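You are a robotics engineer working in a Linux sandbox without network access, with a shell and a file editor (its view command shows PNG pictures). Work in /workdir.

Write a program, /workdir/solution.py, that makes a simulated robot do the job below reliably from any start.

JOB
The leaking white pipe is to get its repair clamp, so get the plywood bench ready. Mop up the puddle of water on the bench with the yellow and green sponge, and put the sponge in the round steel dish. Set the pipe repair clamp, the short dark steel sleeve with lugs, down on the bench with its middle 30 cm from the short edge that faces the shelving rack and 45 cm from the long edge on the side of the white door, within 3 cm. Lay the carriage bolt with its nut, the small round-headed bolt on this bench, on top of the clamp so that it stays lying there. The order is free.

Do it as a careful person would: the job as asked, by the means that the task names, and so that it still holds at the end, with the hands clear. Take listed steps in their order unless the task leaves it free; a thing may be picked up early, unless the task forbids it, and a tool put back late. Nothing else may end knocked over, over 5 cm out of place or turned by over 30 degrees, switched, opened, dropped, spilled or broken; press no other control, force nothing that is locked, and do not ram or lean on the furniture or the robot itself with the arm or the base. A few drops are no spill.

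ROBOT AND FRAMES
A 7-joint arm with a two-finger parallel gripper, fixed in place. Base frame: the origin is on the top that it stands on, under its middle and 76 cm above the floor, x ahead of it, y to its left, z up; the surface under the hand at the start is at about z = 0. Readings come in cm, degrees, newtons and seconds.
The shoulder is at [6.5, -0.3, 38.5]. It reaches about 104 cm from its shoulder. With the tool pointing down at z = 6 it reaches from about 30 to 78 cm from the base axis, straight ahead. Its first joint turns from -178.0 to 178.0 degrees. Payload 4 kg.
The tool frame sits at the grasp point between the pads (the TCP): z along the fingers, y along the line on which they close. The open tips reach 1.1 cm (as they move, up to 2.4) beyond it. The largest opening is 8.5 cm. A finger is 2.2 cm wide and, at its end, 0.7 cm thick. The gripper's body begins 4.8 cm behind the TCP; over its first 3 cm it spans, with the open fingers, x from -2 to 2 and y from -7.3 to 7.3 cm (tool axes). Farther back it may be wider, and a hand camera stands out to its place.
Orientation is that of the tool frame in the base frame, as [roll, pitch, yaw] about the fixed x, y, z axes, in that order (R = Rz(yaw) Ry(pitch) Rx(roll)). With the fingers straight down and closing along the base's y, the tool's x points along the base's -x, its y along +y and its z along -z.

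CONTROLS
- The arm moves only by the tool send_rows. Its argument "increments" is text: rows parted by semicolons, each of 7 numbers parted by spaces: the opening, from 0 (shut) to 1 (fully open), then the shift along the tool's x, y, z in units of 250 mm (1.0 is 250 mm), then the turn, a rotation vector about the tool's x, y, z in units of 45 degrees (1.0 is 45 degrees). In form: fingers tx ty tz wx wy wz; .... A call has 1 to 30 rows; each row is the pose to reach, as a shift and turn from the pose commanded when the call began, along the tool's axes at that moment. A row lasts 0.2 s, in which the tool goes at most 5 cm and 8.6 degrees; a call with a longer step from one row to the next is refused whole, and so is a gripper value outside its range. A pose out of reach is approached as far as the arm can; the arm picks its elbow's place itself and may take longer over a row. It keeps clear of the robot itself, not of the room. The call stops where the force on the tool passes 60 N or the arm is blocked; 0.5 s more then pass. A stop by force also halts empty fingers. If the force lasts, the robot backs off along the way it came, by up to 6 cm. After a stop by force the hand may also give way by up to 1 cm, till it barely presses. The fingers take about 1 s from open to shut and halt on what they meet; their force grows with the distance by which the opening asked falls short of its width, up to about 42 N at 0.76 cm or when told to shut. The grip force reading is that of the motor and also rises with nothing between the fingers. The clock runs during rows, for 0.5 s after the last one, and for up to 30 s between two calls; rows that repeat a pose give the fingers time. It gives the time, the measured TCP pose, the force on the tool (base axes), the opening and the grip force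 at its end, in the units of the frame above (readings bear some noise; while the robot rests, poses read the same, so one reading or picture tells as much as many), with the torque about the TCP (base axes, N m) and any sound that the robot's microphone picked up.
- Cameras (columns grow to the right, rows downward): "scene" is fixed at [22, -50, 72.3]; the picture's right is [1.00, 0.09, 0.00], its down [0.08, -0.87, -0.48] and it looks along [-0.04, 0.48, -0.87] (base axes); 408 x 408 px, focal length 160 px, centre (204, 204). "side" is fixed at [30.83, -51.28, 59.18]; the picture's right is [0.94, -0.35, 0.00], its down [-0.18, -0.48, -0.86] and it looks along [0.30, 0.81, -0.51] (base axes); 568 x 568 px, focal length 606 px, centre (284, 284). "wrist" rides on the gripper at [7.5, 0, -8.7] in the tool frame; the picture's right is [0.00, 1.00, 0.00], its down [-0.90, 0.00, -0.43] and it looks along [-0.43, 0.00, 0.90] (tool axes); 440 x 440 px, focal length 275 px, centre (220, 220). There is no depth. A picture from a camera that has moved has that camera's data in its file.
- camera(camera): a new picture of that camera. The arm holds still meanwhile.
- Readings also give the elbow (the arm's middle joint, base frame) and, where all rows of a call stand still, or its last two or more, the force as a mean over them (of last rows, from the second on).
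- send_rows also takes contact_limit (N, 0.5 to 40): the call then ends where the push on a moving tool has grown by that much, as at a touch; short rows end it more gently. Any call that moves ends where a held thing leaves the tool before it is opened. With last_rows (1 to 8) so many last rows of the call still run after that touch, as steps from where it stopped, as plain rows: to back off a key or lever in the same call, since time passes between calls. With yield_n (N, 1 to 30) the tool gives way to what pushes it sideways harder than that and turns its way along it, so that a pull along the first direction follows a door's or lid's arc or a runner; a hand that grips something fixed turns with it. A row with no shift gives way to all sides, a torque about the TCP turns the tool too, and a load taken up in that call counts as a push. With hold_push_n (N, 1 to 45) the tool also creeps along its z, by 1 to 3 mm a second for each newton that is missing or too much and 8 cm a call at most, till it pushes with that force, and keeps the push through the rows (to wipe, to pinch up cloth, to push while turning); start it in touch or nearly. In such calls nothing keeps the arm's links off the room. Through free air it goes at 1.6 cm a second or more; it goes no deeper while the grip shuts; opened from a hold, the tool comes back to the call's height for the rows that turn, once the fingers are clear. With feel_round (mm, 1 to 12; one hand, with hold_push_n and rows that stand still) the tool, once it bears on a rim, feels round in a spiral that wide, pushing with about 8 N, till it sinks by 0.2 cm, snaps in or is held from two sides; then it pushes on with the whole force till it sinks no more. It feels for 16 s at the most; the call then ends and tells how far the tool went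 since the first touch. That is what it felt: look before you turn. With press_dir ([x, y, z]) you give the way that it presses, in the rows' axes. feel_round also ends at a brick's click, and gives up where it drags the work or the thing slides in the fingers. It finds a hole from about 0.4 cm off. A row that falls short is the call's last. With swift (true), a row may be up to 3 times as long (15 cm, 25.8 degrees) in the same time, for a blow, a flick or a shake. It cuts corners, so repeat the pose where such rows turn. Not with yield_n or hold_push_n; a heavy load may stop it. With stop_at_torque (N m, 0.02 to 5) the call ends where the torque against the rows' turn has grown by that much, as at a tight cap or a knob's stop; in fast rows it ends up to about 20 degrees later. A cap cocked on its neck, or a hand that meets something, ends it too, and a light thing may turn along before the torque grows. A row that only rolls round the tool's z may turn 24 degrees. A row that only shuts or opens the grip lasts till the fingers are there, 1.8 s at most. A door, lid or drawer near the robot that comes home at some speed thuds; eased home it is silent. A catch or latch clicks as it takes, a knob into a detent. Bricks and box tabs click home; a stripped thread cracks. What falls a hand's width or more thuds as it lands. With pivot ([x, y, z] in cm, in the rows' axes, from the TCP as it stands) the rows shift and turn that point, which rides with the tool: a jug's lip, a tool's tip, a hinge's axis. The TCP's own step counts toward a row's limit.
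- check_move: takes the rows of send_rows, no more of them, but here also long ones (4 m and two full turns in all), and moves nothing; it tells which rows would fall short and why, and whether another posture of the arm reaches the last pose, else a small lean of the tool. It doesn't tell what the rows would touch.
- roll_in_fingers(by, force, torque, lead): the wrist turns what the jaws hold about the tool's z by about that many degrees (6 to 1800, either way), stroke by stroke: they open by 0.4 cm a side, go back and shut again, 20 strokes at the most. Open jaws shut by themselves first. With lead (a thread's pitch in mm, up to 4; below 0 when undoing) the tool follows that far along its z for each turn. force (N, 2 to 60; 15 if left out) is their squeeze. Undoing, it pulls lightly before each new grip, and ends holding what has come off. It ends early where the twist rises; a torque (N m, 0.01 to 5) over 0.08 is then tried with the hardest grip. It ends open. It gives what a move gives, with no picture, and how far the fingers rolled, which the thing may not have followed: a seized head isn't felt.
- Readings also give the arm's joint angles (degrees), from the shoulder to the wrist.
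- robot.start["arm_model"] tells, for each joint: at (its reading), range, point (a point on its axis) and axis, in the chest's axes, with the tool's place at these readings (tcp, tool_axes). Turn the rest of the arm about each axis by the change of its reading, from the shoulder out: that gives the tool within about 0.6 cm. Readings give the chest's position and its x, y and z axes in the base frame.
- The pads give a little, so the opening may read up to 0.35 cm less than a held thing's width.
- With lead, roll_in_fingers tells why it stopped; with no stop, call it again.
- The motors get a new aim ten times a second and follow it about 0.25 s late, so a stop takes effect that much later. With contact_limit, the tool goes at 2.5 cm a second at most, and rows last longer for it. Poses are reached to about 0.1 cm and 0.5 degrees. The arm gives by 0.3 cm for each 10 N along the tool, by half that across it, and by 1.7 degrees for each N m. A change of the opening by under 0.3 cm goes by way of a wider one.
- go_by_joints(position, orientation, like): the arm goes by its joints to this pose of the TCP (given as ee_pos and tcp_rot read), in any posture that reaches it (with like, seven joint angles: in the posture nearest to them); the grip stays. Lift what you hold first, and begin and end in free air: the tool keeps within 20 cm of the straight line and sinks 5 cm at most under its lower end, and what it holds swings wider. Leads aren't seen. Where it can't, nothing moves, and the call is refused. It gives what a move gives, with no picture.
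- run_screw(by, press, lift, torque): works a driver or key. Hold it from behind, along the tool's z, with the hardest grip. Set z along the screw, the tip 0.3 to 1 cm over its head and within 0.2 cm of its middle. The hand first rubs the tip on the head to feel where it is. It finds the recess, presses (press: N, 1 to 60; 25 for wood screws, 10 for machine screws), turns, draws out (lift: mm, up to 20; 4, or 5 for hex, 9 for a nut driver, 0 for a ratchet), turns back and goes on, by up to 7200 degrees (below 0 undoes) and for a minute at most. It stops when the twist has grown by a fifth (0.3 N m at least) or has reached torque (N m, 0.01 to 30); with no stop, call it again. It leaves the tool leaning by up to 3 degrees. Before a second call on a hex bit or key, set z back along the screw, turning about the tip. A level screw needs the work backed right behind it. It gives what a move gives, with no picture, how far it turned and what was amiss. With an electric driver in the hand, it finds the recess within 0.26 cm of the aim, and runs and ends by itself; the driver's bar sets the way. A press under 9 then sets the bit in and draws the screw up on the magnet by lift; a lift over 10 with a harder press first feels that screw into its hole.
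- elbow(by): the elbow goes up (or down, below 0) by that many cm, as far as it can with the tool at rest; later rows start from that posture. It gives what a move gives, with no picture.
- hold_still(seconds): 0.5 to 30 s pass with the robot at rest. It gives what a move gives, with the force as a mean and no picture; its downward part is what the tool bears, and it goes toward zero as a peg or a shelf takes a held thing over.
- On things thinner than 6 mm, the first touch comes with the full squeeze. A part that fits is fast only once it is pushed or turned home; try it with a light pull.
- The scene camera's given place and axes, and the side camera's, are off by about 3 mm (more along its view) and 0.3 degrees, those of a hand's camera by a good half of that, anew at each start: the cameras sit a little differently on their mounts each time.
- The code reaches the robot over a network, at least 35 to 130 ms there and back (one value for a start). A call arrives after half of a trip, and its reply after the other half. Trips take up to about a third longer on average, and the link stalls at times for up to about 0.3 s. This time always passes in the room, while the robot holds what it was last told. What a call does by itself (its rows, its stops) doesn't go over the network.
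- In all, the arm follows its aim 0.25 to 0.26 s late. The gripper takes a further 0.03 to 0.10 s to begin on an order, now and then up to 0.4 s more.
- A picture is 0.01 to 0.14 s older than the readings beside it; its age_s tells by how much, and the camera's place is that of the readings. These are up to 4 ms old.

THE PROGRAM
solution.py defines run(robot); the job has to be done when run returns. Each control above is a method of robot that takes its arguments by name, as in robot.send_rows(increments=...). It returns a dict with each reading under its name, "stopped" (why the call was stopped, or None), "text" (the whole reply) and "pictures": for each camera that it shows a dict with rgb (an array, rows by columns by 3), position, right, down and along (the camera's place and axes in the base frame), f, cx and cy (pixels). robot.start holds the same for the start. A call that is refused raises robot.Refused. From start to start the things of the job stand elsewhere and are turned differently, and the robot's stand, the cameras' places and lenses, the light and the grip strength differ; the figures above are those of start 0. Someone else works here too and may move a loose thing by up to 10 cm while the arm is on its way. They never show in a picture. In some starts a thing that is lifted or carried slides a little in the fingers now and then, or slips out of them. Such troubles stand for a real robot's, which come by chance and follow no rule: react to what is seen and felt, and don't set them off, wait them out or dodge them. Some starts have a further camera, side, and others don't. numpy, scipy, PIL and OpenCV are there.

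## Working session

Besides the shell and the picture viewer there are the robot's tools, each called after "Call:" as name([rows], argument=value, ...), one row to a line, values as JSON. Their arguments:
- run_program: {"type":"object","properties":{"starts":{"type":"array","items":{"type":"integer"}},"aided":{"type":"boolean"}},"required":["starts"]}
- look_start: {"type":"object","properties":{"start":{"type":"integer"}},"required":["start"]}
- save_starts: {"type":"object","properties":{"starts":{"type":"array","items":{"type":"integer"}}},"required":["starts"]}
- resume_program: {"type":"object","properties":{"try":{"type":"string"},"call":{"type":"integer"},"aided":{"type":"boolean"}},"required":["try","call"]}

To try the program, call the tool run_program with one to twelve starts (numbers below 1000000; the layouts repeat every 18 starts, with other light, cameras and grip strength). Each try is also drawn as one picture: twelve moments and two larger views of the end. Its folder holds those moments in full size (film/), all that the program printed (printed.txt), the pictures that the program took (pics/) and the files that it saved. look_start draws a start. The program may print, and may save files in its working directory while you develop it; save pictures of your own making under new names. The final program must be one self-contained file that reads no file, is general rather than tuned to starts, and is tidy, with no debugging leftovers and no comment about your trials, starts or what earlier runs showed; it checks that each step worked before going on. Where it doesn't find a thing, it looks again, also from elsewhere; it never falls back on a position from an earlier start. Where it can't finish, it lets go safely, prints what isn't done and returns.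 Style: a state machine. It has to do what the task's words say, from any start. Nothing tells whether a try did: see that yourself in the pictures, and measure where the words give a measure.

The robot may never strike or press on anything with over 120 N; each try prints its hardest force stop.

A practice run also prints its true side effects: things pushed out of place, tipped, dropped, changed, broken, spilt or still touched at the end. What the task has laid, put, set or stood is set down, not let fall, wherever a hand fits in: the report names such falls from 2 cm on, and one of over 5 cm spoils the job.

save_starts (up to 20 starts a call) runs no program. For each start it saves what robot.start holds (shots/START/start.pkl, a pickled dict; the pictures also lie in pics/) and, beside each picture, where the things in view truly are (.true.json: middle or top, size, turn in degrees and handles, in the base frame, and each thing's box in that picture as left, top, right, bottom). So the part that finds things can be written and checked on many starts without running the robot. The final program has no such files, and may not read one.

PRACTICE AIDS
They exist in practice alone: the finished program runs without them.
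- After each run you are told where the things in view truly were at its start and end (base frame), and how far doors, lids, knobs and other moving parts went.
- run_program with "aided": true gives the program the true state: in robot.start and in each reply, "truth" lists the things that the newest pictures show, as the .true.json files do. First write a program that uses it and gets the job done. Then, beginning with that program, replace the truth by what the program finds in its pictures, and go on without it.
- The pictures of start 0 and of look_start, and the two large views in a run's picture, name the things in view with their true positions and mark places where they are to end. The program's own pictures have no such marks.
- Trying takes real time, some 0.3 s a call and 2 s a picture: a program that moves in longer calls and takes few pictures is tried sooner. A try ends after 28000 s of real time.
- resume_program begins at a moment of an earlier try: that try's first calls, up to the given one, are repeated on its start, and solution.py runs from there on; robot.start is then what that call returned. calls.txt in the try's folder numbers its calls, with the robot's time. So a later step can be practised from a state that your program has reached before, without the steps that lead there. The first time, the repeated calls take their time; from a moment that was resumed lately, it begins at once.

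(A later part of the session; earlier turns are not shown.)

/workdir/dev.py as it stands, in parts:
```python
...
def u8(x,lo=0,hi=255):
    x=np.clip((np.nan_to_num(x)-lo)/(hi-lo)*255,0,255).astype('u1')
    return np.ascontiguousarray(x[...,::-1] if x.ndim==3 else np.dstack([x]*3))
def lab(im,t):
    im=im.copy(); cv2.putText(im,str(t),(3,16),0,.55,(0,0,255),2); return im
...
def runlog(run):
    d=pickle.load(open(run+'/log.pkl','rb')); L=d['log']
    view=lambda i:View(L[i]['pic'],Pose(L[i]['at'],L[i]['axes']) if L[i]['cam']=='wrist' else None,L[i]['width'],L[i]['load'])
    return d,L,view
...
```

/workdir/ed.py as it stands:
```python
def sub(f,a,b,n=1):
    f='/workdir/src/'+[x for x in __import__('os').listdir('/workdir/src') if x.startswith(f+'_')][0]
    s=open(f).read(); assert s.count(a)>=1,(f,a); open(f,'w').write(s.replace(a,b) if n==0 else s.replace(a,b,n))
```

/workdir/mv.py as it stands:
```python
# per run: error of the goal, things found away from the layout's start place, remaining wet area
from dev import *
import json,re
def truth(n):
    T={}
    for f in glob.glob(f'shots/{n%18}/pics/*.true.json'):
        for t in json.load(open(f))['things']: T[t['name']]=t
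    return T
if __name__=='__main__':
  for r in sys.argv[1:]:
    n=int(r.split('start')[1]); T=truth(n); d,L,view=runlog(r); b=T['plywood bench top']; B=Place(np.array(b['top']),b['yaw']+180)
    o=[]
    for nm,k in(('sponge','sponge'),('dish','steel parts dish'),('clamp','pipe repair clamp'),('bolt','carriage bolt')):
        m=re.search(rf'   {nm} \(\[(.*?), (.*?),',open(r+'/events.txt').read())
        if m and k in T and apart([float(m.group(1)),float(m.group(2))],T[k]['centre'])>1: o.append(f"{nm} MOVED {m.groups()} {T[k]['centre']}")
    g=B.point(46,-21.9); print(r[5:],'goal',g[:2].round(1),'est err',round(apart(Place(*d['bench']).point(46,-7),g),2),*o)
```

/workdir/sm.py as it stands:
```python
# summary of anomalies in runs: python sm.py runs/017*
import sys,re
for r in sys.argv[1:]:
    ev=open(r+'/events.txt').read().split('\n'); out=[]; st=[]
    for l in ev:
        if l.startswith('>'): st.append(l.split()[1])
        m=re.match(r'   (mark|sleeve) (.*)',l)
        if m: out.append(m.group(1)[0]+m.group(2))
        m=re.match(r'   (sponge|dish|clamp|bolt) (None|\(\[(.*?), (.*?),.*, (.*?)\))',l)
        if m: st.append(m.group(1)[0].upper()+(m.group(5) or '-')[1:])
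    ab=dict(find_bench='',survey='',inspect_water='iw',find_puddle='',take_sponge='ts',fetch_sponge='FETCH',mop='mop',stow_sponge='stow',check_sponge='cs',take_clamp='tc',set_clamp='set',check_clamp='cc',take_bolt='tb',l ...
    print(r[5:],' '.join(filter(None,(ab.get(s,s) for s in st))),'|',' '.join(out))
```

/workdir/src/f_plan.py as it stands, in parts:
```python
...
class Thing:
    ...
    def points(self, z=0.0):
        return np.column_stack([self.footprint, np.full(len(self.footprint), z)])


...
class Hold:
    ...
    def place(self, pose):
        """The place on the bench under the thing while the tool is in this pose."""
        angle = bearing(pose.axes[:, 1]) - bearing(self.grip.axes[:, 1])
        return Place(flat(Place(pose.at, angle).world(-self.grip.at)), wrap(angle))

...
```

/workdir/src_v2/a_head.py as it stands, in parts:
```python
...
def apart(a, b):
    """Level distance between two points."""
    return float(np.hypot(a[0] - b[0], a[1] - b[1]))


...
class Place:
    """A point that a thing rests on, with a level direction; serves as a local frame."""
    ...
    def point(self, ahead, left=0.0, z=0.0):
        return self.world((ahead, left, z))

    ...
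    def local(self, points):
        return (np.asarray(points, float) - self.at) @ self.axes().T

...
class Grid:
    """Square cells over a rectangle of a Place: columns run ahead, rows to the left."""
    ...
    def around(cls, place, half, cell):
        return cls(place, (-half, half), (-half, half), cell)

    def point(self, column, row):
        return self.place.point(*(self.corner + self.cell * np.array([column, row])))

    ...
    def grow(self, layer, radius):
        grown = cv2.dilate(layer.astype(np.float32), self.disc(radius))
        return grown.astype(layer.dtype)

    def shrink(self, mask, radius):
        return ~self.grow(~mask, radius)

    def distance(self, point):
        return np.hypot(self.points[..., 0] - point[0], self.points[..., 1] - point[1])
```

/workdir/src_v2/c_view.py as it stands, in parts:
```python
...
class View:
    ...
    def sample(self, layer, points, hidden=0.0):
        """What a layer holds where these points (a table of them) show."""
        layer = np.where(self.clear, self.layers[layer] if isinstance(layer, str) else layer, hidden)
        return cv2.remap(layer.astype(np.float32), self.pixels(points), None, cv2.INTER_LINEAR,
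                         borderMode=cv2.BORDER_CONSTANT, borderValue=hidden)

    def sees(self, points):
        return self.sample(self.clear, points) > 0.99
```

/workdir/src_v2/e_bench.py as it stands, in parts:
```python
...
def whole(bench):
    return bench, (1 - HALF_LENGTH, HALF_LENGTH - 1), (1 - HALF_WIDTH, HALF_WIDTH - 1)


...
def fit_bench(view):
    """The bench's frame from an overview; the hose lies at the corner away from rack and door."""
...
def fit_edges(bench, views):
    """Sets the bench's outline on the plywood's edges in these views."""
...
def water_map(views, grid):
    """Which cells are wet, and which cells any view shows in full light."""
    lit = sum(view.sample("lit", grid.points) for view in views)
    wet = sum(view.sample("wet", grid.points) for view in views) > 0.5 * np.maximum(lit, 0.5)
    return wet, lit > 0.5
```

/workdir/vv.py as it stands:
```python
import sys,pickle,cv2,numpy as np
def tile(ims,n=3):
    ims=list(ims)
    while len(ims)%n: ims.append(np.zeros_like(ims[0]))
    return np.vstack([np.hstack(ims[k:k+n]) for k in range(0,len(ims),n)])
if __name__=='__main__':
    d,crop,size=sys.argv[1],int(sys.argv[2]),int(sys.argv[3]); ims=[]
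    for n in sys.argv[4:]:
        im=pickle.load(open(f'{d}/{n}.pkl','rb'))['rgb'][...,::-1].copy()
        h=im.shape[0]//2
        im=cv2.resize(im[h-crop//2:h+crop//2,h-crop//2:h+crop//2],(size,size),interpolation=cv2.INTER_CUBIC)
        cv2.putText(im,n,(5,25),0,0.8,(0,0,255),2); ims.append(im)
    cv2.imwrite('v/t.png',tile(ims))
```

Call:
run_program(starts=[16,129,13,121,198,138], aided=true)

```text
start 16: the program ran to its end; ended at 289 s after 157 calls; force stops 0; side effects: none; picture: runs/023_start16/film.png
truly, at the start (base frame, cm): sponge middle [65.6, 61.2, 1.6]; steel parts dish middle [29.9, 8.3, 2.1], turned 33.0 degrees; pipe repair clamp middle [73.5, 3.9, 0.5], turned -141.0 degrees; plywood bench top top [21.9, 14.9, 0.0], turned -135.0 degrees; carriage bolt middle [64.8, 12.5, 0.9], turned -135.0 degrees
truly, at the end (base frame, cm): sponge middle [30.1, 8.3, 3.0]; steel parts dish middle [29.9, 8.3, 2.1], turned 33.0 degrees; pipe repair clamp middle [66.5, 28.9, 0.5], turned -65.0 degrees; plywood bench top top [21.9, 14.9, 0.0], turned -135.0 degrees; carriage bolt middle [66.3, 28.8, 4.1], turned 26.0 degrees; 3/8 inch hex nut middle [67.8, 29.5, 4.3], turned 26.0 degrees; pipe repair clamp sprung half middle [66.9, 29.1, 3.0], turned to 16.2 degrees (shut 0.0, open 60.0); short 5/8 inch socket middle [77.7, 22.3, 4.2], turned -135.0 degrees; deep 9/16 inch socket middle [74.4, 17.7, 3.2], turned -123.0 degrees; ratchet square drive middle [77.7, 22.3, 2.8], turned to -0.0 degrees (shut 0.0, open 360.0); ratchet wrench middle [84.7, 21.7, 1.1], turned -5.0 degrees; wrench sliding jaw middle [79.6, 15.0, 0.6], slid to 2.05 (shut 0.0, open 2.2); wrench thumb screw middle [81.2, 16.4, 0.5], turned to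 2170.6 degrees (shut 0.0, open 2276.0); adjustable wrench middle [85.1, 16.3, 0.5], turned 177.0 degrees; capped plastic pipe middle [59.6, -12.0, 1.7], turned -56.0 degrees
truly, parts that move: ratchet square drive turns from 0 (shut) to 360 (open) degrees: -0 at the start, -0 to -0 on the way, -0 at the end; wrench thumb screw turns from 0 (shut) to 2276 (open) degrees: 2170.6 at the start, 2170.6 to 2170.6 on the way, 2170.6 at the end; wrench sliding jaw slides from 0 (shut) to 22 (open) mm: 20.5 at the start, 20.5 to 20.5 on the way, 20.5 at the end; pipe repair clamp sprung half turns from 0 (shut) to 60 (open) degrees: 16.4 at the start, 15.3 to 16.6 on the way, 16.2 at the end; hose connector release collar slides from 0 (shut) to 4 (open) mm: -0 at the start, -0 to -0 on the way, -0 at the end; red supply valve lever turns from 0 (shut) to 90 (open) degrees: 0 at the start, 0 to 0 on the way, 0 at the end; ratchet reversing lever turns from -25 (shut) to 25 (open) degrees: -25 at the start, -25 to -25 on the way, -25 at the end
key 160300
Not done: mopping up the puddle.

start 129: the program ran to its end; ended at 206 s after 111 calls; force stops 0; side effects: none; picture: runs/023_start129/film.png
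truly, at the start (base frame, cm): sponge middle [60.9, 38.3, 1.6]; steel parts dish middle [45.4, 27.6, 2.1], turned -93.0 degrees; pipe repair clamp middle [80.5, 3.9, 0.5], turned -141.0 degrees; plywood bench top top [29.0, 14.9, 0.0], turned -135.0 degrees; carriage bolt middle [71.9, 12.5, 0.9], turned -135.0 degrees
truly, at the end (base frame, cm): sponge middle [45.6, 27.9, 3.0]; steel parts dish middle [45.4, 27.6, 2.1], turned -93.0 degrees; pipe repair clamp middle [76.7, 32.1, 0.5], turned -66.0 degrees; plywood bench top top [29.0, 14.9, 0.0], turned -135.0 degrees; carriage bolt middle [76.4, 31.9, 4.1], turned 23.0 degrees; 3/8 inch hex nut middle [77.9, 32.6, 4.3], turned 23.0 degrees; pipe repair clamp sprung half middle [77.2, 32.3, 3.0], turned to 16.2 degrees (shut 0.0, open 60.0); short 5/8 inch socket middle [84.8, 22.3, 4.2], turned -135.0 degrees; ratchet square drive middle [84.8, 22.3, 2.8], turned to -0.0 degrees (shut 0.0, open 360.0); deep 9/16 inch socket middle [81.5, 17.7, 3.2], turned -123.0 degrees; ratchet wrench middle [91.7, 21.7, 1.1], turned -5.0 degrees; wrench sliding jaw middle [86.6, 15.0, 0.6], slid to 2.05 (shut 0.0, open 2.2); wrench thumb screw middle [88.3, 16.4, 0.5], turned to 2170.6 degrees (shut 0.0, open 2276.0); adjustable wrench middle [92.2, 16.3, 0.5], turned 177.0 degrees
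truly, parts that move: ratchet square drive turns from 0 (shut) to 360 (open) degrees: -0 at the start, -0 to -0 on the way, -0 at the end; wrench sliding jaw slides from 0 (shut) to 22 (open) mm: 20.5 at the start, 20.5 to 20.5 on the way, 20.5 at the end; wrench thumb screw turns from 0 (shut) to 2276 (open) degrees: 2170.6 at the start, 2170.6 to 2170.6 on the way, 2170.6 at the end; pipe repair clamp sprung half turns from 0 (shut) to 60 (open) degrees: 16.4 at the start, 15.3 to 17.4 on the way, 16.2 at the end; hose connector release collar slides from 0 (shut) to 4 (open) mm: -0 at the start, -0 to -0 on the way, -0 at the end; ratchet reversing lever turns from -25 (shut) to 25 (open) degrees: -25 at the start, -25 to -25 on the way, -25 at the end
key 157600
The bench is ready.

start 13: the program ran to its end; ended at 219 s after 125 calls; force stops 0; side effects: none; picture: runs/023_start13/film.png
truly, at the start (base frame, cm): sponge middle [61.0, -61.9, 1.6]; steel parts dish middle [4.9, -25.8, 2.1], turned -157.0 degrees; pipe repair clamp middle [7.4, -69.9, 0.5], turned 129.0 degrees; plywood bench top top [18.4, -18.4, 0.0], turned 135.0 degrees; carriage bolt middle [16.0, -61.3, 0.9], turned 135.0 degrees
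truly, at the end (base frame, cm): sponge middle [4.8, -26.1, 3.0]; steel parts dish middle [4.9, -25.8, 2.1], turned -157.0 degrees; pipe repair clamp middle [35.8, -66.4, 0.5], turned -156.0 degrees; plywood bench top top [18.4, -18.4, 0.0], turned 135.0 degrees; carriage bolt middle [35.7, -66.3, 4.1], turned -64.0 degrees; 3/8 inch hex nut middle [36.4, -67.8, 4.3], turned -64.0 degrees; pipe repair clamp sprung half middle [36.0, -66.9, 3.0], turned to 16.2 degrees (shut 0.0, open 60.0); short 5/8 inch socket middle [25.8, -74.2, 4.2], turned 135.0 degrees; ratchet square drive middle [25.8, -74.2, 2.8], turned to -0.0 degrees (shut 0.0, open 360.0); deep 9/16 inch socket middle [21.3, -70.9, 3.2], turned 147.0 degrees; ratchet wrench middle [25.3, -81.1, 1.1], turned -95.0 degrees; wrench sliding jaw middle [18.5, -76.0, 0.6], slid to 2.05 (shut 0.0, open 2.2); wrench thumb screw middle [19.9, -77.7, 0.5], turned to 2170.6 degrees (shut 0.0, open 2276.0); adjustable wrench middle [19.8, -81.6, 0.5], turned 87.0 degrees
truly, parts that move: ratchet square drive turns from 0 (shut) to 360 (open) degrees: -0 at the start, -0 to -0 on the way, -0 at the end; wrench sliding jaw slides from 0 (shut) to 22 (open) mm: 20.5 at the start, 20.5 to 20.5 on the way, 20.5 at the end; wrench thumb screw turns from 0 (shut) to 2276 (open) degrees: 2170.6 at the start, 2170.6 to 2170.6 on the way, 2170.6 at the end; pipe repair clamp sprung half turns from 0 (shut) to 60 (open) degrees: 16.4 at the start, 16.2 to 16.5 on the way, 16.2 at the end; hose connector release collar slides from 0 (shut) to 4 (open) mm: -0 at the start, -0 to -0 on the way, -0 at the end; red supply valve lever turns from 0 (shut) to 90 (open) degrees: 0 at the start, 0 to 0 on the way, 0 at the end; ratchet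 reversing lever turns from -25 (shut) to 25 (open) degrees: -25 at the start, -25 to -25 on the way, -25 at the end
key 168200
The bench is ready.

start 121: the program ran to its end; ended at 253 s after 149 calls; force stops 0; side effects: none; picture: runs/023_start121/film.png
truly, at the start (base frame, cm): sponge middle [61.0, -61.9, 1.6]; steel parts dish middle [4.9, -25.8, 2.1], turned -157.0 degrees; pipe repair clamp middle [7.4, -69.9, 0.5], turned 129.0 degrees; plywood bench top top [18.4, -18.4, 0.0], turned 135.0 degrees; carriage bolt middle [16.0, -61.3, 0.9], turned 135.0 degrees; capped plastic pipe middle [-8.2, -55.8, 1.7], turned -145.0 degrees; hose connector release collar middle [-22.5, -35.0, 1.7], slid to -0.0 (shut 0.0, open 0.4); hose quick connector middle [-23.3, -33.9, 1.7], turned -146.0 degrees; pipe repair clamp sprung half middle [7.0, -70.3, 3.0], turned to 16.4 degrees (shut 0.0, open 60.0); 3/8 inch hex nut middle [17.2, -62.4, 0.7], turned 135.0 degrees; orange bucket middle [-6.4, -54.0, -20.7], turned 97.0 degrees
truly, at the end (base frame, cm): sponge middle [4.7, -25.9, 3.0]; steel parts dish middle [4.9, -25.8, 2.1], turned -157.0 degrees; pipe repair clamp middle [35.5, -66.4, 0.5], turned -155.0 degrees; plywood bench top top [18.4, -18.4, 0.0], turned 135.0 degrees; carriage bolt middle [35.3, -66.1, 4.1], turned -67.0 degrees; 3/8 inch hex nut middle [36.0, -67.6, 4.3], turned -66.0 degrees; pipe repair clamp sprung half middle [35.7, -66.9, 3.0], turned to 16.2 degrees (shut 0.0, open 60.0); short 5/8 inch socket middle [25.8, -74.2, 4.2], turned 135.0 degrees; ratchet square drive middle [25.8, -74.2, 2.8], turned to -0.0 degrees (shut 0.0, open 360.0); deep 9/16 inch socket middle [21.3, -70.9, 3.2],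 turned 147.0 degrees; ratchet wrench middle [25.3, -81.1, 1.1], turned -95.0 degrees; wrench sliding jaw middle [18.5, -76.0, 0.6], slid to 2.05 (shut 0.0, open 2.2); wrench thumb screw middle [19.9, -77.7, 0.5], turned to 2170.6 degrees (shut 0.0, open 2276.0); adjustable wrench middle [19.8, -81.6, 0.5], turned 87.0 degrees
truly, parts that move: hose connector release collar slides from 0 (shut) to 4 (open) mm: -0 at the start, -0 to -0 on the way, -0 at the end; pipe repair clamp sprung half turns from 0 (shut) to 60 (open) degrees: 16.4 at the start, 16.2 to 16.5 on the way, 16.2 at the end; ratchet square drive turns from 0 (shut) to 360 (open) degrees: -0 at the start, -0 to -0 on the way, -0 at the end; wrench sliding jaw slides from 0 (shut) to 22 (open) mm: 20.5 at the start, 20.5 to 20.5 on the way, 20.5 at the end; wrench thumb screw turns from 0 (shut) to 2276 (open) degrees: 2170.6 at the start, 2170.6 to 2170.6 on the way, 2170.6 at the end; ratchet reversing lever turns from -25 (shut) to 25 (open) degrees: -25 at the start, -25 to -25 on the way, -25 at the end
key 175100
Not done: mopping up the puddle.

start 198: the program ran to its end; ended at 198 s after 113 calls; force stops 0; side effects: none; picture: runs/023_start198/film.png
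truly, at the start (base frame, cm): sponge middle [53.5, 34.7, 1.6]; steel parts dish middle [45.0, 15.7, 2.1], turned 118.0 degrees; pipe repair clamp middle [77.0, 0.3, 0.5], turned -141.0 degrees; plywood bench top top [25.5, 11.3, 0.0], turned -135.0 degrees; carriage bolt middle [68.3, 9.0, 0.9], turned -135.0 degrees
truly, at the end (base frame, cm): sponge middle [45.0, 15.8, 3.0]; steel parts dish middle [45.0, 15.7, 2.1], turned 118.0 degrees; pipe repair clamp middle [73.4, 28.7, 0.5], turned -67.0 degrees; plywood bench top top [25.5, 11.3, 0.0], turned -135.0 degrees; carriage bolt middle [73.1, 28.5, 4.1], turned 23.0 degrees; 3/8 inch hex nut middle [74.6, 29.2, 4.3], turned 23.0 degrees; pipe repair clamp sprung half middle [73.9, 28.9, 3.0], turned to 16.2 degrees (shut 0.0, open 60.0); short 5/8 inch socket middle [81.2, 18.8, 4.2], turned -135.0 degrees; ratchet square drive middle [81.2, 18.8, 2.8], turned to -0.0 degrees (shut 0.0, open 360.0); deep 9/16 inch socket middle [77.9, 14.2, 3.2], turned -123.0 degrees; ratchet wrench middle [88.2, 18.2, 1.1], turned -5.0 degrees; wrench sliding jaw middle [83.1, 11.5, 0.6], slid to 2.05 (shut 0.0, open 2.2); wrench thumb screw middle [84.8, 12.9, 0.5], turned to 2170.6 degrees (shut 0.0, open 2276.0); adjustable wrench middle [88.7, 12.7, 0.5], turned 177.0 degrees
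truly, parts that move: ratchet square drive turns from 0 (shut) to 360 (open) degrees: -0 at the start, -0 to -0 on the way, -0 at the end; wrench sliding jaw slides from 0 (shut) to 22 (open) mm: 20.5 at the start, 20.5 to 20.5 on the way, 20.5 at the end; wrench thumb screw turns from 0 (shut) to 2276 (open) degrees: 2170.6 at the start, 2170.6 to 2170.6 on the way, 2170.6 at the end; pipe repair clamp sprung half turns from 0 (shut) to 60 (open) degrees: 16.4 at the start, 16.2 to 16.6 on the way, 16.2 at the end; hose connector release collar slides from 0 (shut) to 4 (open) mm: -0 at the start, -0 to -0 on the way, -0 at the end; ratchet reversing lever turns from -25 (shut) to 25 (open) degrees: -25 at the start, -25 to -25 on the way, -25 at the end
key 169400
The bench is ready.

start 138: the program ran to its end; ended at 275 s after 151 calls; force stops 0; side effects: none; picture: runs/023_start138/film.png
truly, at the start (base frame, cm): sponge middle [21.0, 86.1, 1.6]; steel parts dish middle [19.8, 21.8, 2.1], turned -179.0 degrees; pipe repair clamp middle [54.2, 49.7, 0.5], turned -96.0 degrees; plywood bench top top [10.0, 21.0, 0.0], turned -90.0 degrees; carriage bolt middle [42.0, 49.6, 0.9], turned -90.0 degrees
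truly, at the end (base frame, cm): sponge middle [19.9, 22.1, 3.0]; steel parts dish middle [19.8, 21.8, 2.1], turned -179.0 degrees; pipe repair clamp middle [31.7, 67.3, 0.5], turned -22.0 degrees; plywood bench top top [10.0, 21.0, 0.0], turned -90.0 degrees; carriage bolt middle [31.6, 67.2, 4.1], turned 75.0 degrees; 3/8 inch hex nut middle [32.1, 68.8, 4.3], turned 75.0 degrees; pipe repair clamp sprung half middle [31.9, 67.8, 3.0], turned to 16.1 degrees (shut 0.0, open 60.0); short 5/8 inch socket middle [44.2, 65.7, 4.2], turned -90.0 degrees; ratchet square drive middle [44.2, 65.7, 2.8], turned to -0.0 degrees (shut 0.0, open 360.0); deep 9/16 inch socket middle [45.1, 60.1, 3.2], turned -78.0 degrees; ratchet wrench middle [49.5, 70.2, 1.1], turned 40.0 degrees; wrench sliding jaw middle [50.7, 61.8, 0.6], slid to 2.05 (shut 0.0, open 2.2); wrench thumb screw middle [50.9, 64.0, 0.5], turned to 2170.6 degrees (shut 0.0, open 2276.0); adjustable wrench middle [53.7, 66.7, 0.5], turned -138.0 degrees
truly, parts that move: ratchet square drive turns from 0 (shut) to 360 (open) degrees: -0 at the start, -0 to -0 on the way, -0 at the end; wrench thumb screw turns from 0 (shut) to 2276 (open) degrees: 2170.6 at the start, 2170.6 to 2170.6 on the way, 2170.6 at the end; wrench sliding jaw slides from 0 (shut) to 22 (open) mm: 20.5 at the start, 20.5 to 20.5 on the way, 20.5 at the end; pipe repair clamp sprung half turns from 0 (shut) to 60 (open) degrees: 16.4 at the start, 16.1 to 16.5 on the way, 16.1 at the end; hose connector release collar slides from 0 (shut) to 4 (open) mm: -0 at the start, -0 to -0 on the way, -0 at the end; red supply valve lever turns from 0 (shut) to 90 (open) degrees: 0 at the start, 0 to 0 on the way, 0 at the end; ratchet reversing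 lever turns from -25 (shut) to 25 (open) degrees: -25 at the start, -25 to -25 on the way, -25 at the end
key 164400
Not done: mopping up the puddle.
```

```bash
cd /workdir && python mv.py runs/023*; python sm.py runs/023*; cat > d18.py <<'E'
from dev import *
ims=[]
for r in('runs/023_start16',):
    d,L,view=runlog(r)
    for i in (1,2,3,4): ims.append(u8(view(i).rgb))
    for i in (1,2,3,4): ims.append(u8(view(i).layers['wood'],0,1))
    for i in [i for i,e in enumerate(L) if e['state']=='inspect_water'][:4]: ims.append(lab(u8(view(i).rgb),i))
cv2.imwrite('/workdir/v/t.png',tile(ims,4))
E
python d18.py
```

```text
023_start121 goal [ 35.4 -66.4] est err 0.2
023_start129 goal [77.  31.9] est err 0.37
023_start13 goal [ 35.4 -66.4] est err 0.37
023_start138 goal [31.9 67. ] est err 0.38
023_start16 goal [69.9 31.9] est err 4.36
023_start198 goal [73.5 28.3] est err 0.57
023_start121 iw iw ts S.98 FETCH ts S.97 mop stow D.57 cs D.93 S.97 iw ts S.93 mop stow D.58 cs D.91 S.92 iw ts S.75 mop stow D.57 cs D.92 S.95 tc C.92 set cc C.88 tb B.91 lay cc C.85 B rev cs D.82 S.97 cc C.85 B | sTrue m0.360 m0.340
023_start129 iw iw ts S.98 mop stow D.58 cs D.9 S.97 iw ts S.97 mop stow D.58 cs D.91 S.95 iw tc C.86 set cc C.83 tb B.88 lay cc C.81 B rev cs D.82 S.96 cc C.82 B | sTrue m0.348 m0.378
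023_start13 iw iw ts S.99 FETCH ts S.98 mop stow D.56 cs D.83 S.96 iw ts S.94 mop stow D.55 cs D.84 S.94 iw tc C.82 set cc C.78 tb B.82 lay cc C.76 B rev cs D.77 S.98 cc C.76 B | sTrue m0.264 m0.217
023_start138 iw iw ts S.97 FETCH ts S.89 mop stow D.58 cs D.77 S.77 iw ts S.93 mop stow D.58 cs D.79 S.73 iw ts S.82 mop stow D.58 cs D.79 S.83 tc C.79 set cc C.78 tb B.82 lay cc C.77 B rev cs D.75 S.94 cc C.74 B | sTrue m0.298 m0.266
023_start16 iw iw ts S.98 FETCH ts S.88 S.91 mop stow D.59 cs D.79 S.92 iw ts S.85 mop stow D.58 cs D.79 S.86 iw ts S.78 mop stow D.58 cs D.82 S.92 tc C.78 set cc C.69 tb B.81 lay cc C.65 B rev cs D.72 S.86 cc C.64 B | sTrue m0.248 m0.251
023_start198 iw iw ts S.99 mop stow D.59 cs D.93 S.97 iw ts S.92 mop stow D.57 cs D.92 S.93 iw tc C.91 set cc C.82 tb B.91 lay cc C.79 B rev cs D.83 S.85 cc C.81 B | sTrue m0.356 m0.344
```

View /workdir/v/t.png

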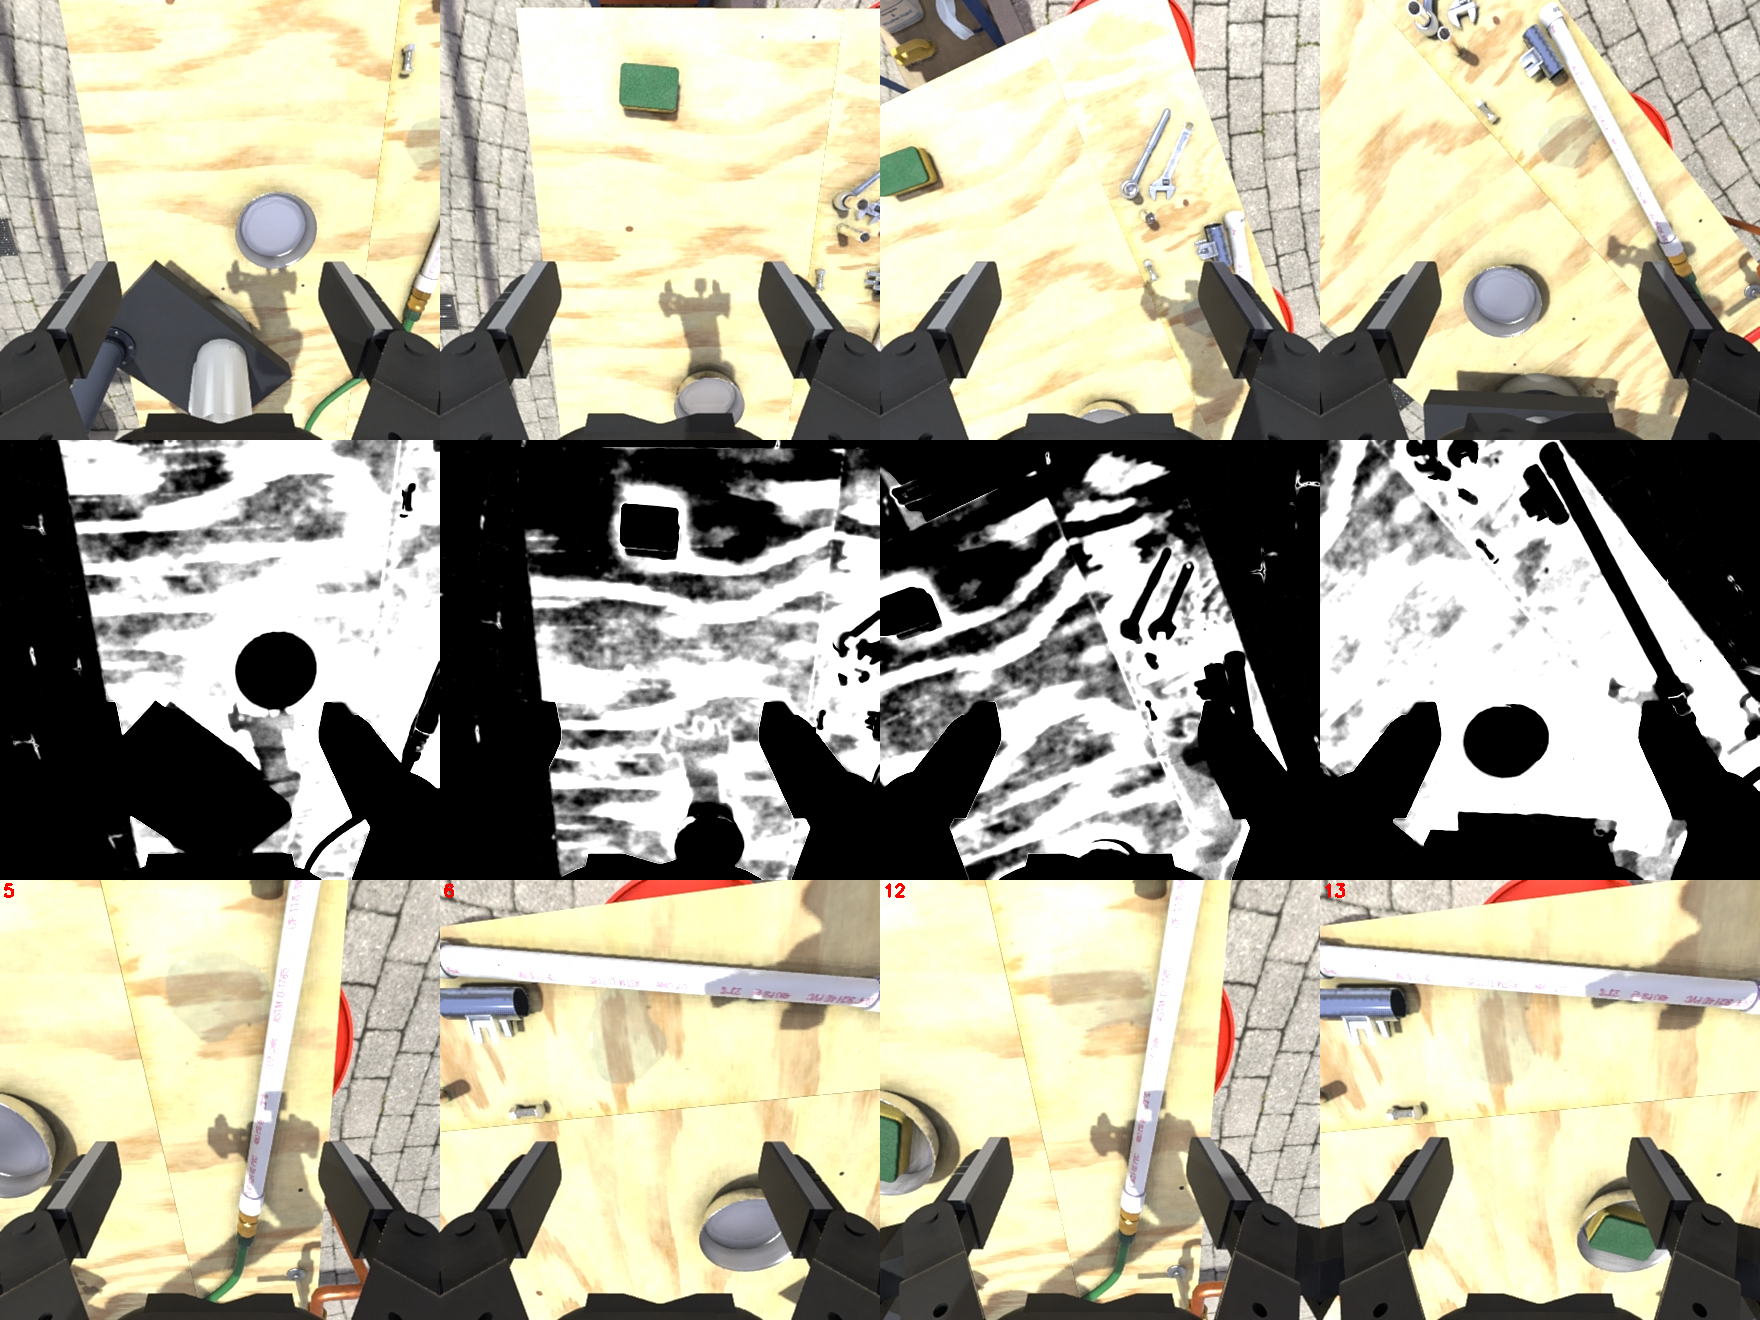

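```bash
cd /workdir && cat > d19.py <<'E'
from dev import *
from mv import truth
import matplotlib; matplotlib.use('Agg'); import matplotlib.pyplot as plt
def TB(n):
    b=truth(n)['plywood bench top']; return Place(Place(np.array(b['top']),b['yaw']+180).point(0,-14.9),b['yaw']+180)
if __name__=='__main__':
  fig,ax=plt.subplots(3,4,figsize=(18,12))
  for c,r in enumerate(['runs/017_start217','runs/017_start225','runs/018_start0','runs/023_start16']):
    d,L,view=runlog(r); B=Place(*d['bench']) if 'start16' not in r else TB(16); v=view(4)
    g=Grid(B,(-10,45),(-27,25),0.3); P=B.point(15,-24.5); seen=v.sees(g.points)
    rgb=np.dstack([v.sample(cv2.GaussianBlur(v.rgb[...,k],(0,0),.7),g.points) for k in range(3)]); l=np.log(rgb+4)
    dry=seen&(g.distance(P)>7); wet=seen&(g.distance(P)<3.3)
    for m,col in((dry,'k'),(wet,'r')):
        x=l[m][::3 if col=='k' else 1]
        ax[0,c].plot(x[:,2]-x[:,1],x[:,0]-x[:,1],col+',' if col=='k' else 'r.',ms=2); ax[1,c].plot(x[:,2]-x[:,1],x[:,1],col+',' if col=='k' else 'r.',ms=2); ax[2,c].plot(x[:,2],x[:,0],col+',' if col=='k' else 'r.',ms=2)
    ax[0,c].axis([-.5,-.05,-.05,.25]); ax[0,c].set_title(r+' R-G vs B-G'); ax[1,c].axis([-.5,-.05,4.9,5.6]); ax[1,c].set_title('G vs B-G'); ax[2,c].axis([4.6,5.5,5.0,5.6]); ax[2,c].set_title('R vs B')
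  plt.tight_layout(); plt.savefig('v/t.png',dpi=85)
E
python d19.py
```

```text
Traceback (most recent call last):
  File "/workdir/d19.py", line 3, in <module>
    import matplotlib; matplotlib.use('Agg'); import matplotlib.pyplot as plt
    ^^^^^^^^^^^^^^^^^
ModuleNotFoundError: No module named 'matplotlib'
```

View /workdir/v/t.png

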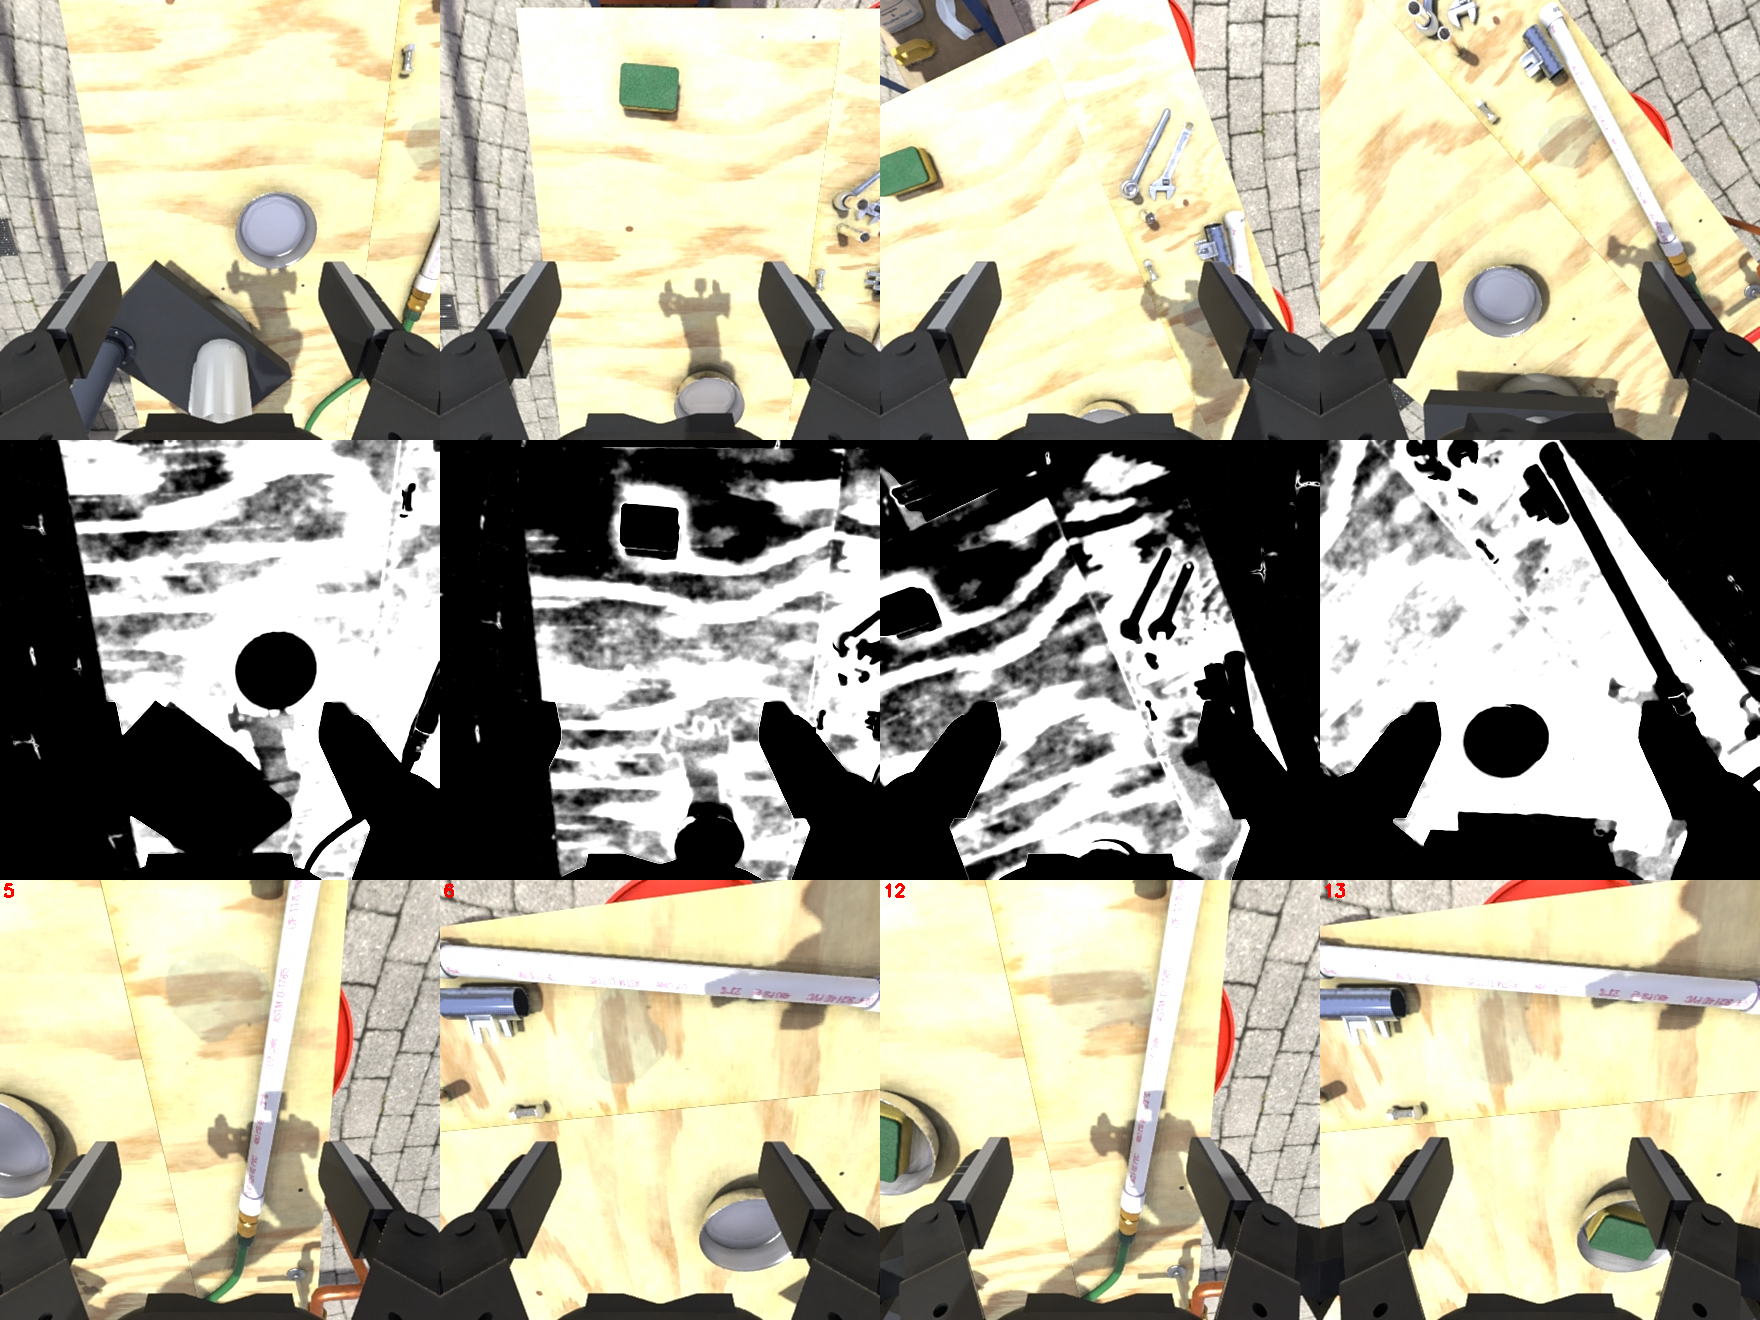

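```bash
cd /workdir && cat > d19.py <<'E'
from dev import *
from mv import truth
def TB(n):
    b=truth(n)['plywood bench top']; return Place(Place(np.array(b['top']),b['yaw']+180).point(0,-14.9),b['yaw']+180)
def scat(sets,ax,t):
    im=np.full((300,300,3),255,'u1')
    for x,y,col in sets:
        i=((x-ax[0])/(ax[1]-ax[0])*299).astype(int); j=299-((y-ax[2])/(ax[3]-ax[2])*299).astype(int); k=(i>=0)&(i<300)&(j>=0)&(j<300); im[j[k],i[k]]=col
    cv2.putText(im,t,(3,14),0,.4,(200,0,0),1); im[0]=0; im[:,0]=0; return im
if __name__=='__main__':
  ims=[]
  for c,r in enumerate(['runs/017_start217','runs/018_start0','runs/023_start16']):
    d,L,view=runlog(r); B=TB(int(r.split('start')[1])); v=view(4)
    g=Grid(B,(-10,45),(-27,25),0.3); P=B.point(15,-24.5); seen=v.sees(g.points)
    rgb=np.dstack([v.sample(cv2.GaussianBlur(v.rgb[...,k],(0,0),.7),g.points) for k in range(3)]); l=np.log(rgb+4)
    S=[(l[seen&(g.distance(P)>7)],(0,0,0)),(l[seen&(g.distance(P)<3.3)],(0,0,255))]
    ims+=[scat([(x[:,2]-x[:,1],x[:,0]-x[:,1],k) for x,k in S],[-.5,-.1,-.05,.25],r[-3:]+' R-G(-.05,.25) vs B-G(-.5,-.1)'),
          scat([(x[:,2],x[:,1],k) for x,k in S],[4.7,5.5,5.0,5.6],'G(5,5.6) vs B(4.7,5.5)'),
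          scat([(x[:,2],x[:,0],k) for x,k in S],[4.7,5.5,5.0,5.6],'R vs B'),
          scat([(x[:,1],x[:,0],k) for x,k in S],[5.0,5.6,5.0,5.6],'R vs G')]
  cv2.imwrite('v/t.png',tile(ims,4))
E
python d19.py
```

```text
(no output)
```

View /workdir/v/t.png

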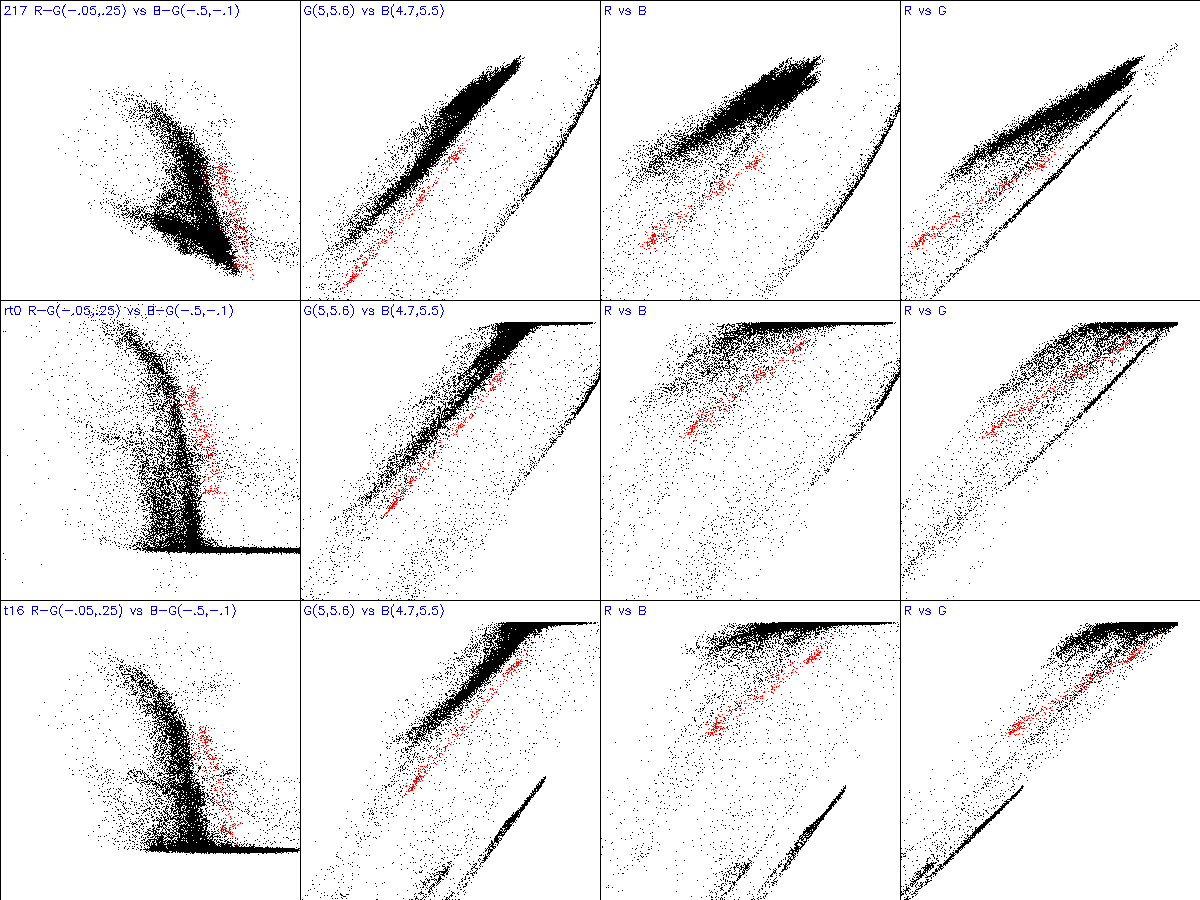

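```bash
cd /workdir && cat > e3.py <<'E'
from ed import sub
sub('c','''class View:
''','''def unclipped(logs, plywood):
    """Log colours in which overexposed plywood has its red and green back, told from its blue."""
    red, green, blue = np.moveaxis(logs, -1, 0)
    clipped = logs[..., :2] > np.log(250 + 4)
    sound = plywood & ~clipped.any(axis=-1)
    if not sound.any():
        return logs
    green_line = 0.83 * blue + np.median((green - 0.83 * blue)[sound])
    red_line = 3 * green_line - 2 * blue + 2 * np.median((logs @ TONE)[sound])
    white = blue > min(np.median(blue[plywood]) + 0.25, np.log(245 + 4))
    line = np.dstack([red_line, green_line, blue])
    return np.where(np.dstack([clipped, clipped[..., 0]]) & ~white[..., None], np.maximum(logs, line), logs)


class View:
''')
sub('c','''        logs = np.log(rgb + 4) - np.median(np.log(rgb[plywood] + 4), axis=0)
        tone = logs @ np.float32([0.5, -1.5, 1.0])
''','''        logs = unclipped(np.log(rgb + 4), plywood)
        logs -= np.median(logs[plywood], axis=0)
        tone = logs @ TONE
''')
sub('c','logs @ np.float32([-5.9, -3.2, 5.1])','logs @ WETNESS')
sub('c','''def ramp(''','''TONE = np.float32([0.5, -1.5, 1.0])     # mixes of the log colours that the wood's grain leaves alone
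WETNESS = np.float32([-5.9, -3.2, 5.1])


def ramp(''')
E
python e3.py; cat > d20.py <<'E'
from d19 import *
gain=float(sys.argv[1]); runs=sys.argv[2:]
for r in runs:
    if not os.path.exists(r+'/log.pkl'): continue
    d,L,view=runlog(r)
    if 'bench' not in d: continue
    for e in L: e['pic']['rgb']=np.clip(e['pic']['rgb']*gain,0,255)
    T=TB(int(r.split('start')[1])); V=[view(i) for i,e in enumerate(L) if e['state']=='survey']
    B=fit_edges(fit_bench(View(L[0]['pic'])),V); o=[]
    g=Grid(*whole(T),0.5); wet,lit=water_map(V,g); lb,n=ndimage.label(g.shrink(wet,1.0)); s=np.bincount(lb.ravel(),minlength=2)[1:]*.25
    for k in np.argsort(-s)[:3]:
        if s[k]>0: o.append((float(s[k]),T.local(g.points[lb==k+1].mean(0))[:2].round().astype(int).tolist()))
    I=[i for i,e in enumerate(L) if e['state']=='inspect_water']; groups=np.split(I,np.where(np.diff(I)>1)[0]+1)
    g=Grid.around(Place(T.point(15,-24.5)),18,0.2); near=g.distance(g.place.at)<7; a=[]
    for G in groups:
        wet,lit=water_map([view(i) for i in G],g); wet=g.grow(g.shrink(wet,0.4),0.4); a.append(f"{(wet&near).sum()*.04:.1f}/{(wet&~near).sum()*.04:.0f}")
    print(r[5:],'goal err %.2f'%apart(B.point(46,-7),T.point(46,-7)),o,'close',*a)
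E
python d20.py 1 runs/018* runs/023* runs/016_start233 runs/017_start222 runs/017_start287 runs/016_start205
```

```text
018_start0 goal err 0.46 [(14.25, [16, -25]), (0.25, [-42, 4]), (0.25, [-38, 3])] close 0.0/16 0.0/0
018_start3 goal err 0.37 [(43.0, [15, -25])] close 74.6/0 47.0/0 0.0/1
018_start4 goal err 0.54 [(43.75, [15, -24])] close 75.2/0 0.0/4
018_start5 goal err 0.42 [(41.25, [15, -24]), (0.25, [19, 21])] close 76.0/2 0.0/1
023_start121 goal err 0.18 [(41.75, [15, -24])] close 75.0/2 46.9/2 1.9/4
023_start129 goal err 0.37 [(40.0, [15, -25])] close 75.2/0 46.0/0 0.0/0
023_start13 goal err 0.37 [(43.5, [15, -25])] close 76.0/1 46.9/3 0.0/2
023_start138 goal err 0.35 [(38.5, [15, -25])] close 71.4/0 38.8/0 0.0/5
023_start16 goal err 4.27 [(18.0, [16, -25]), (1.5, [13, -25])] close 55.8/0 19.1/0 0.0/2
023_start198 goal err 0.57 [(42.75, [15, -25])] close 74.6/2 44.7/0 0.0/1
016_start233 goal err 0.33 [(44.25, [15, -25])] close 73.8/1 0.0/1
017_start222 goal err 0.52 [(42.0, [15, -24])] close 74.4/2 0.0/3
017_start287 goal err 0.47 [(45.5, [15, -24]), (1.25, [75, 31]), (0.25, [-15, 7])] close 73.6/22 0.0/24
016_start205 goal err 0.52 [(41.0, [15, -24])] close 71.6/1 0.0/2
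```

```bash
cd /workdir && cat > d18.py <<'E'
from dev import *
ims=[]
for r,i in(('runs/023_start16',2),('runs/023_start16',4),('runs/018_start0',4)):
    d,L,view=runlog(r); v=view(i)
    ims+=[u8(v.layers['shade'],-.4,.2),u8(v.layers['wood'],0,1),u8(v.layers['wet'],0,1),u8(v.layers['lit'],0,1)]
cv2.imwrite('/workdir/v/t.png',tile(ims,4))
E
python d18.py
```

```text
(no output)
```

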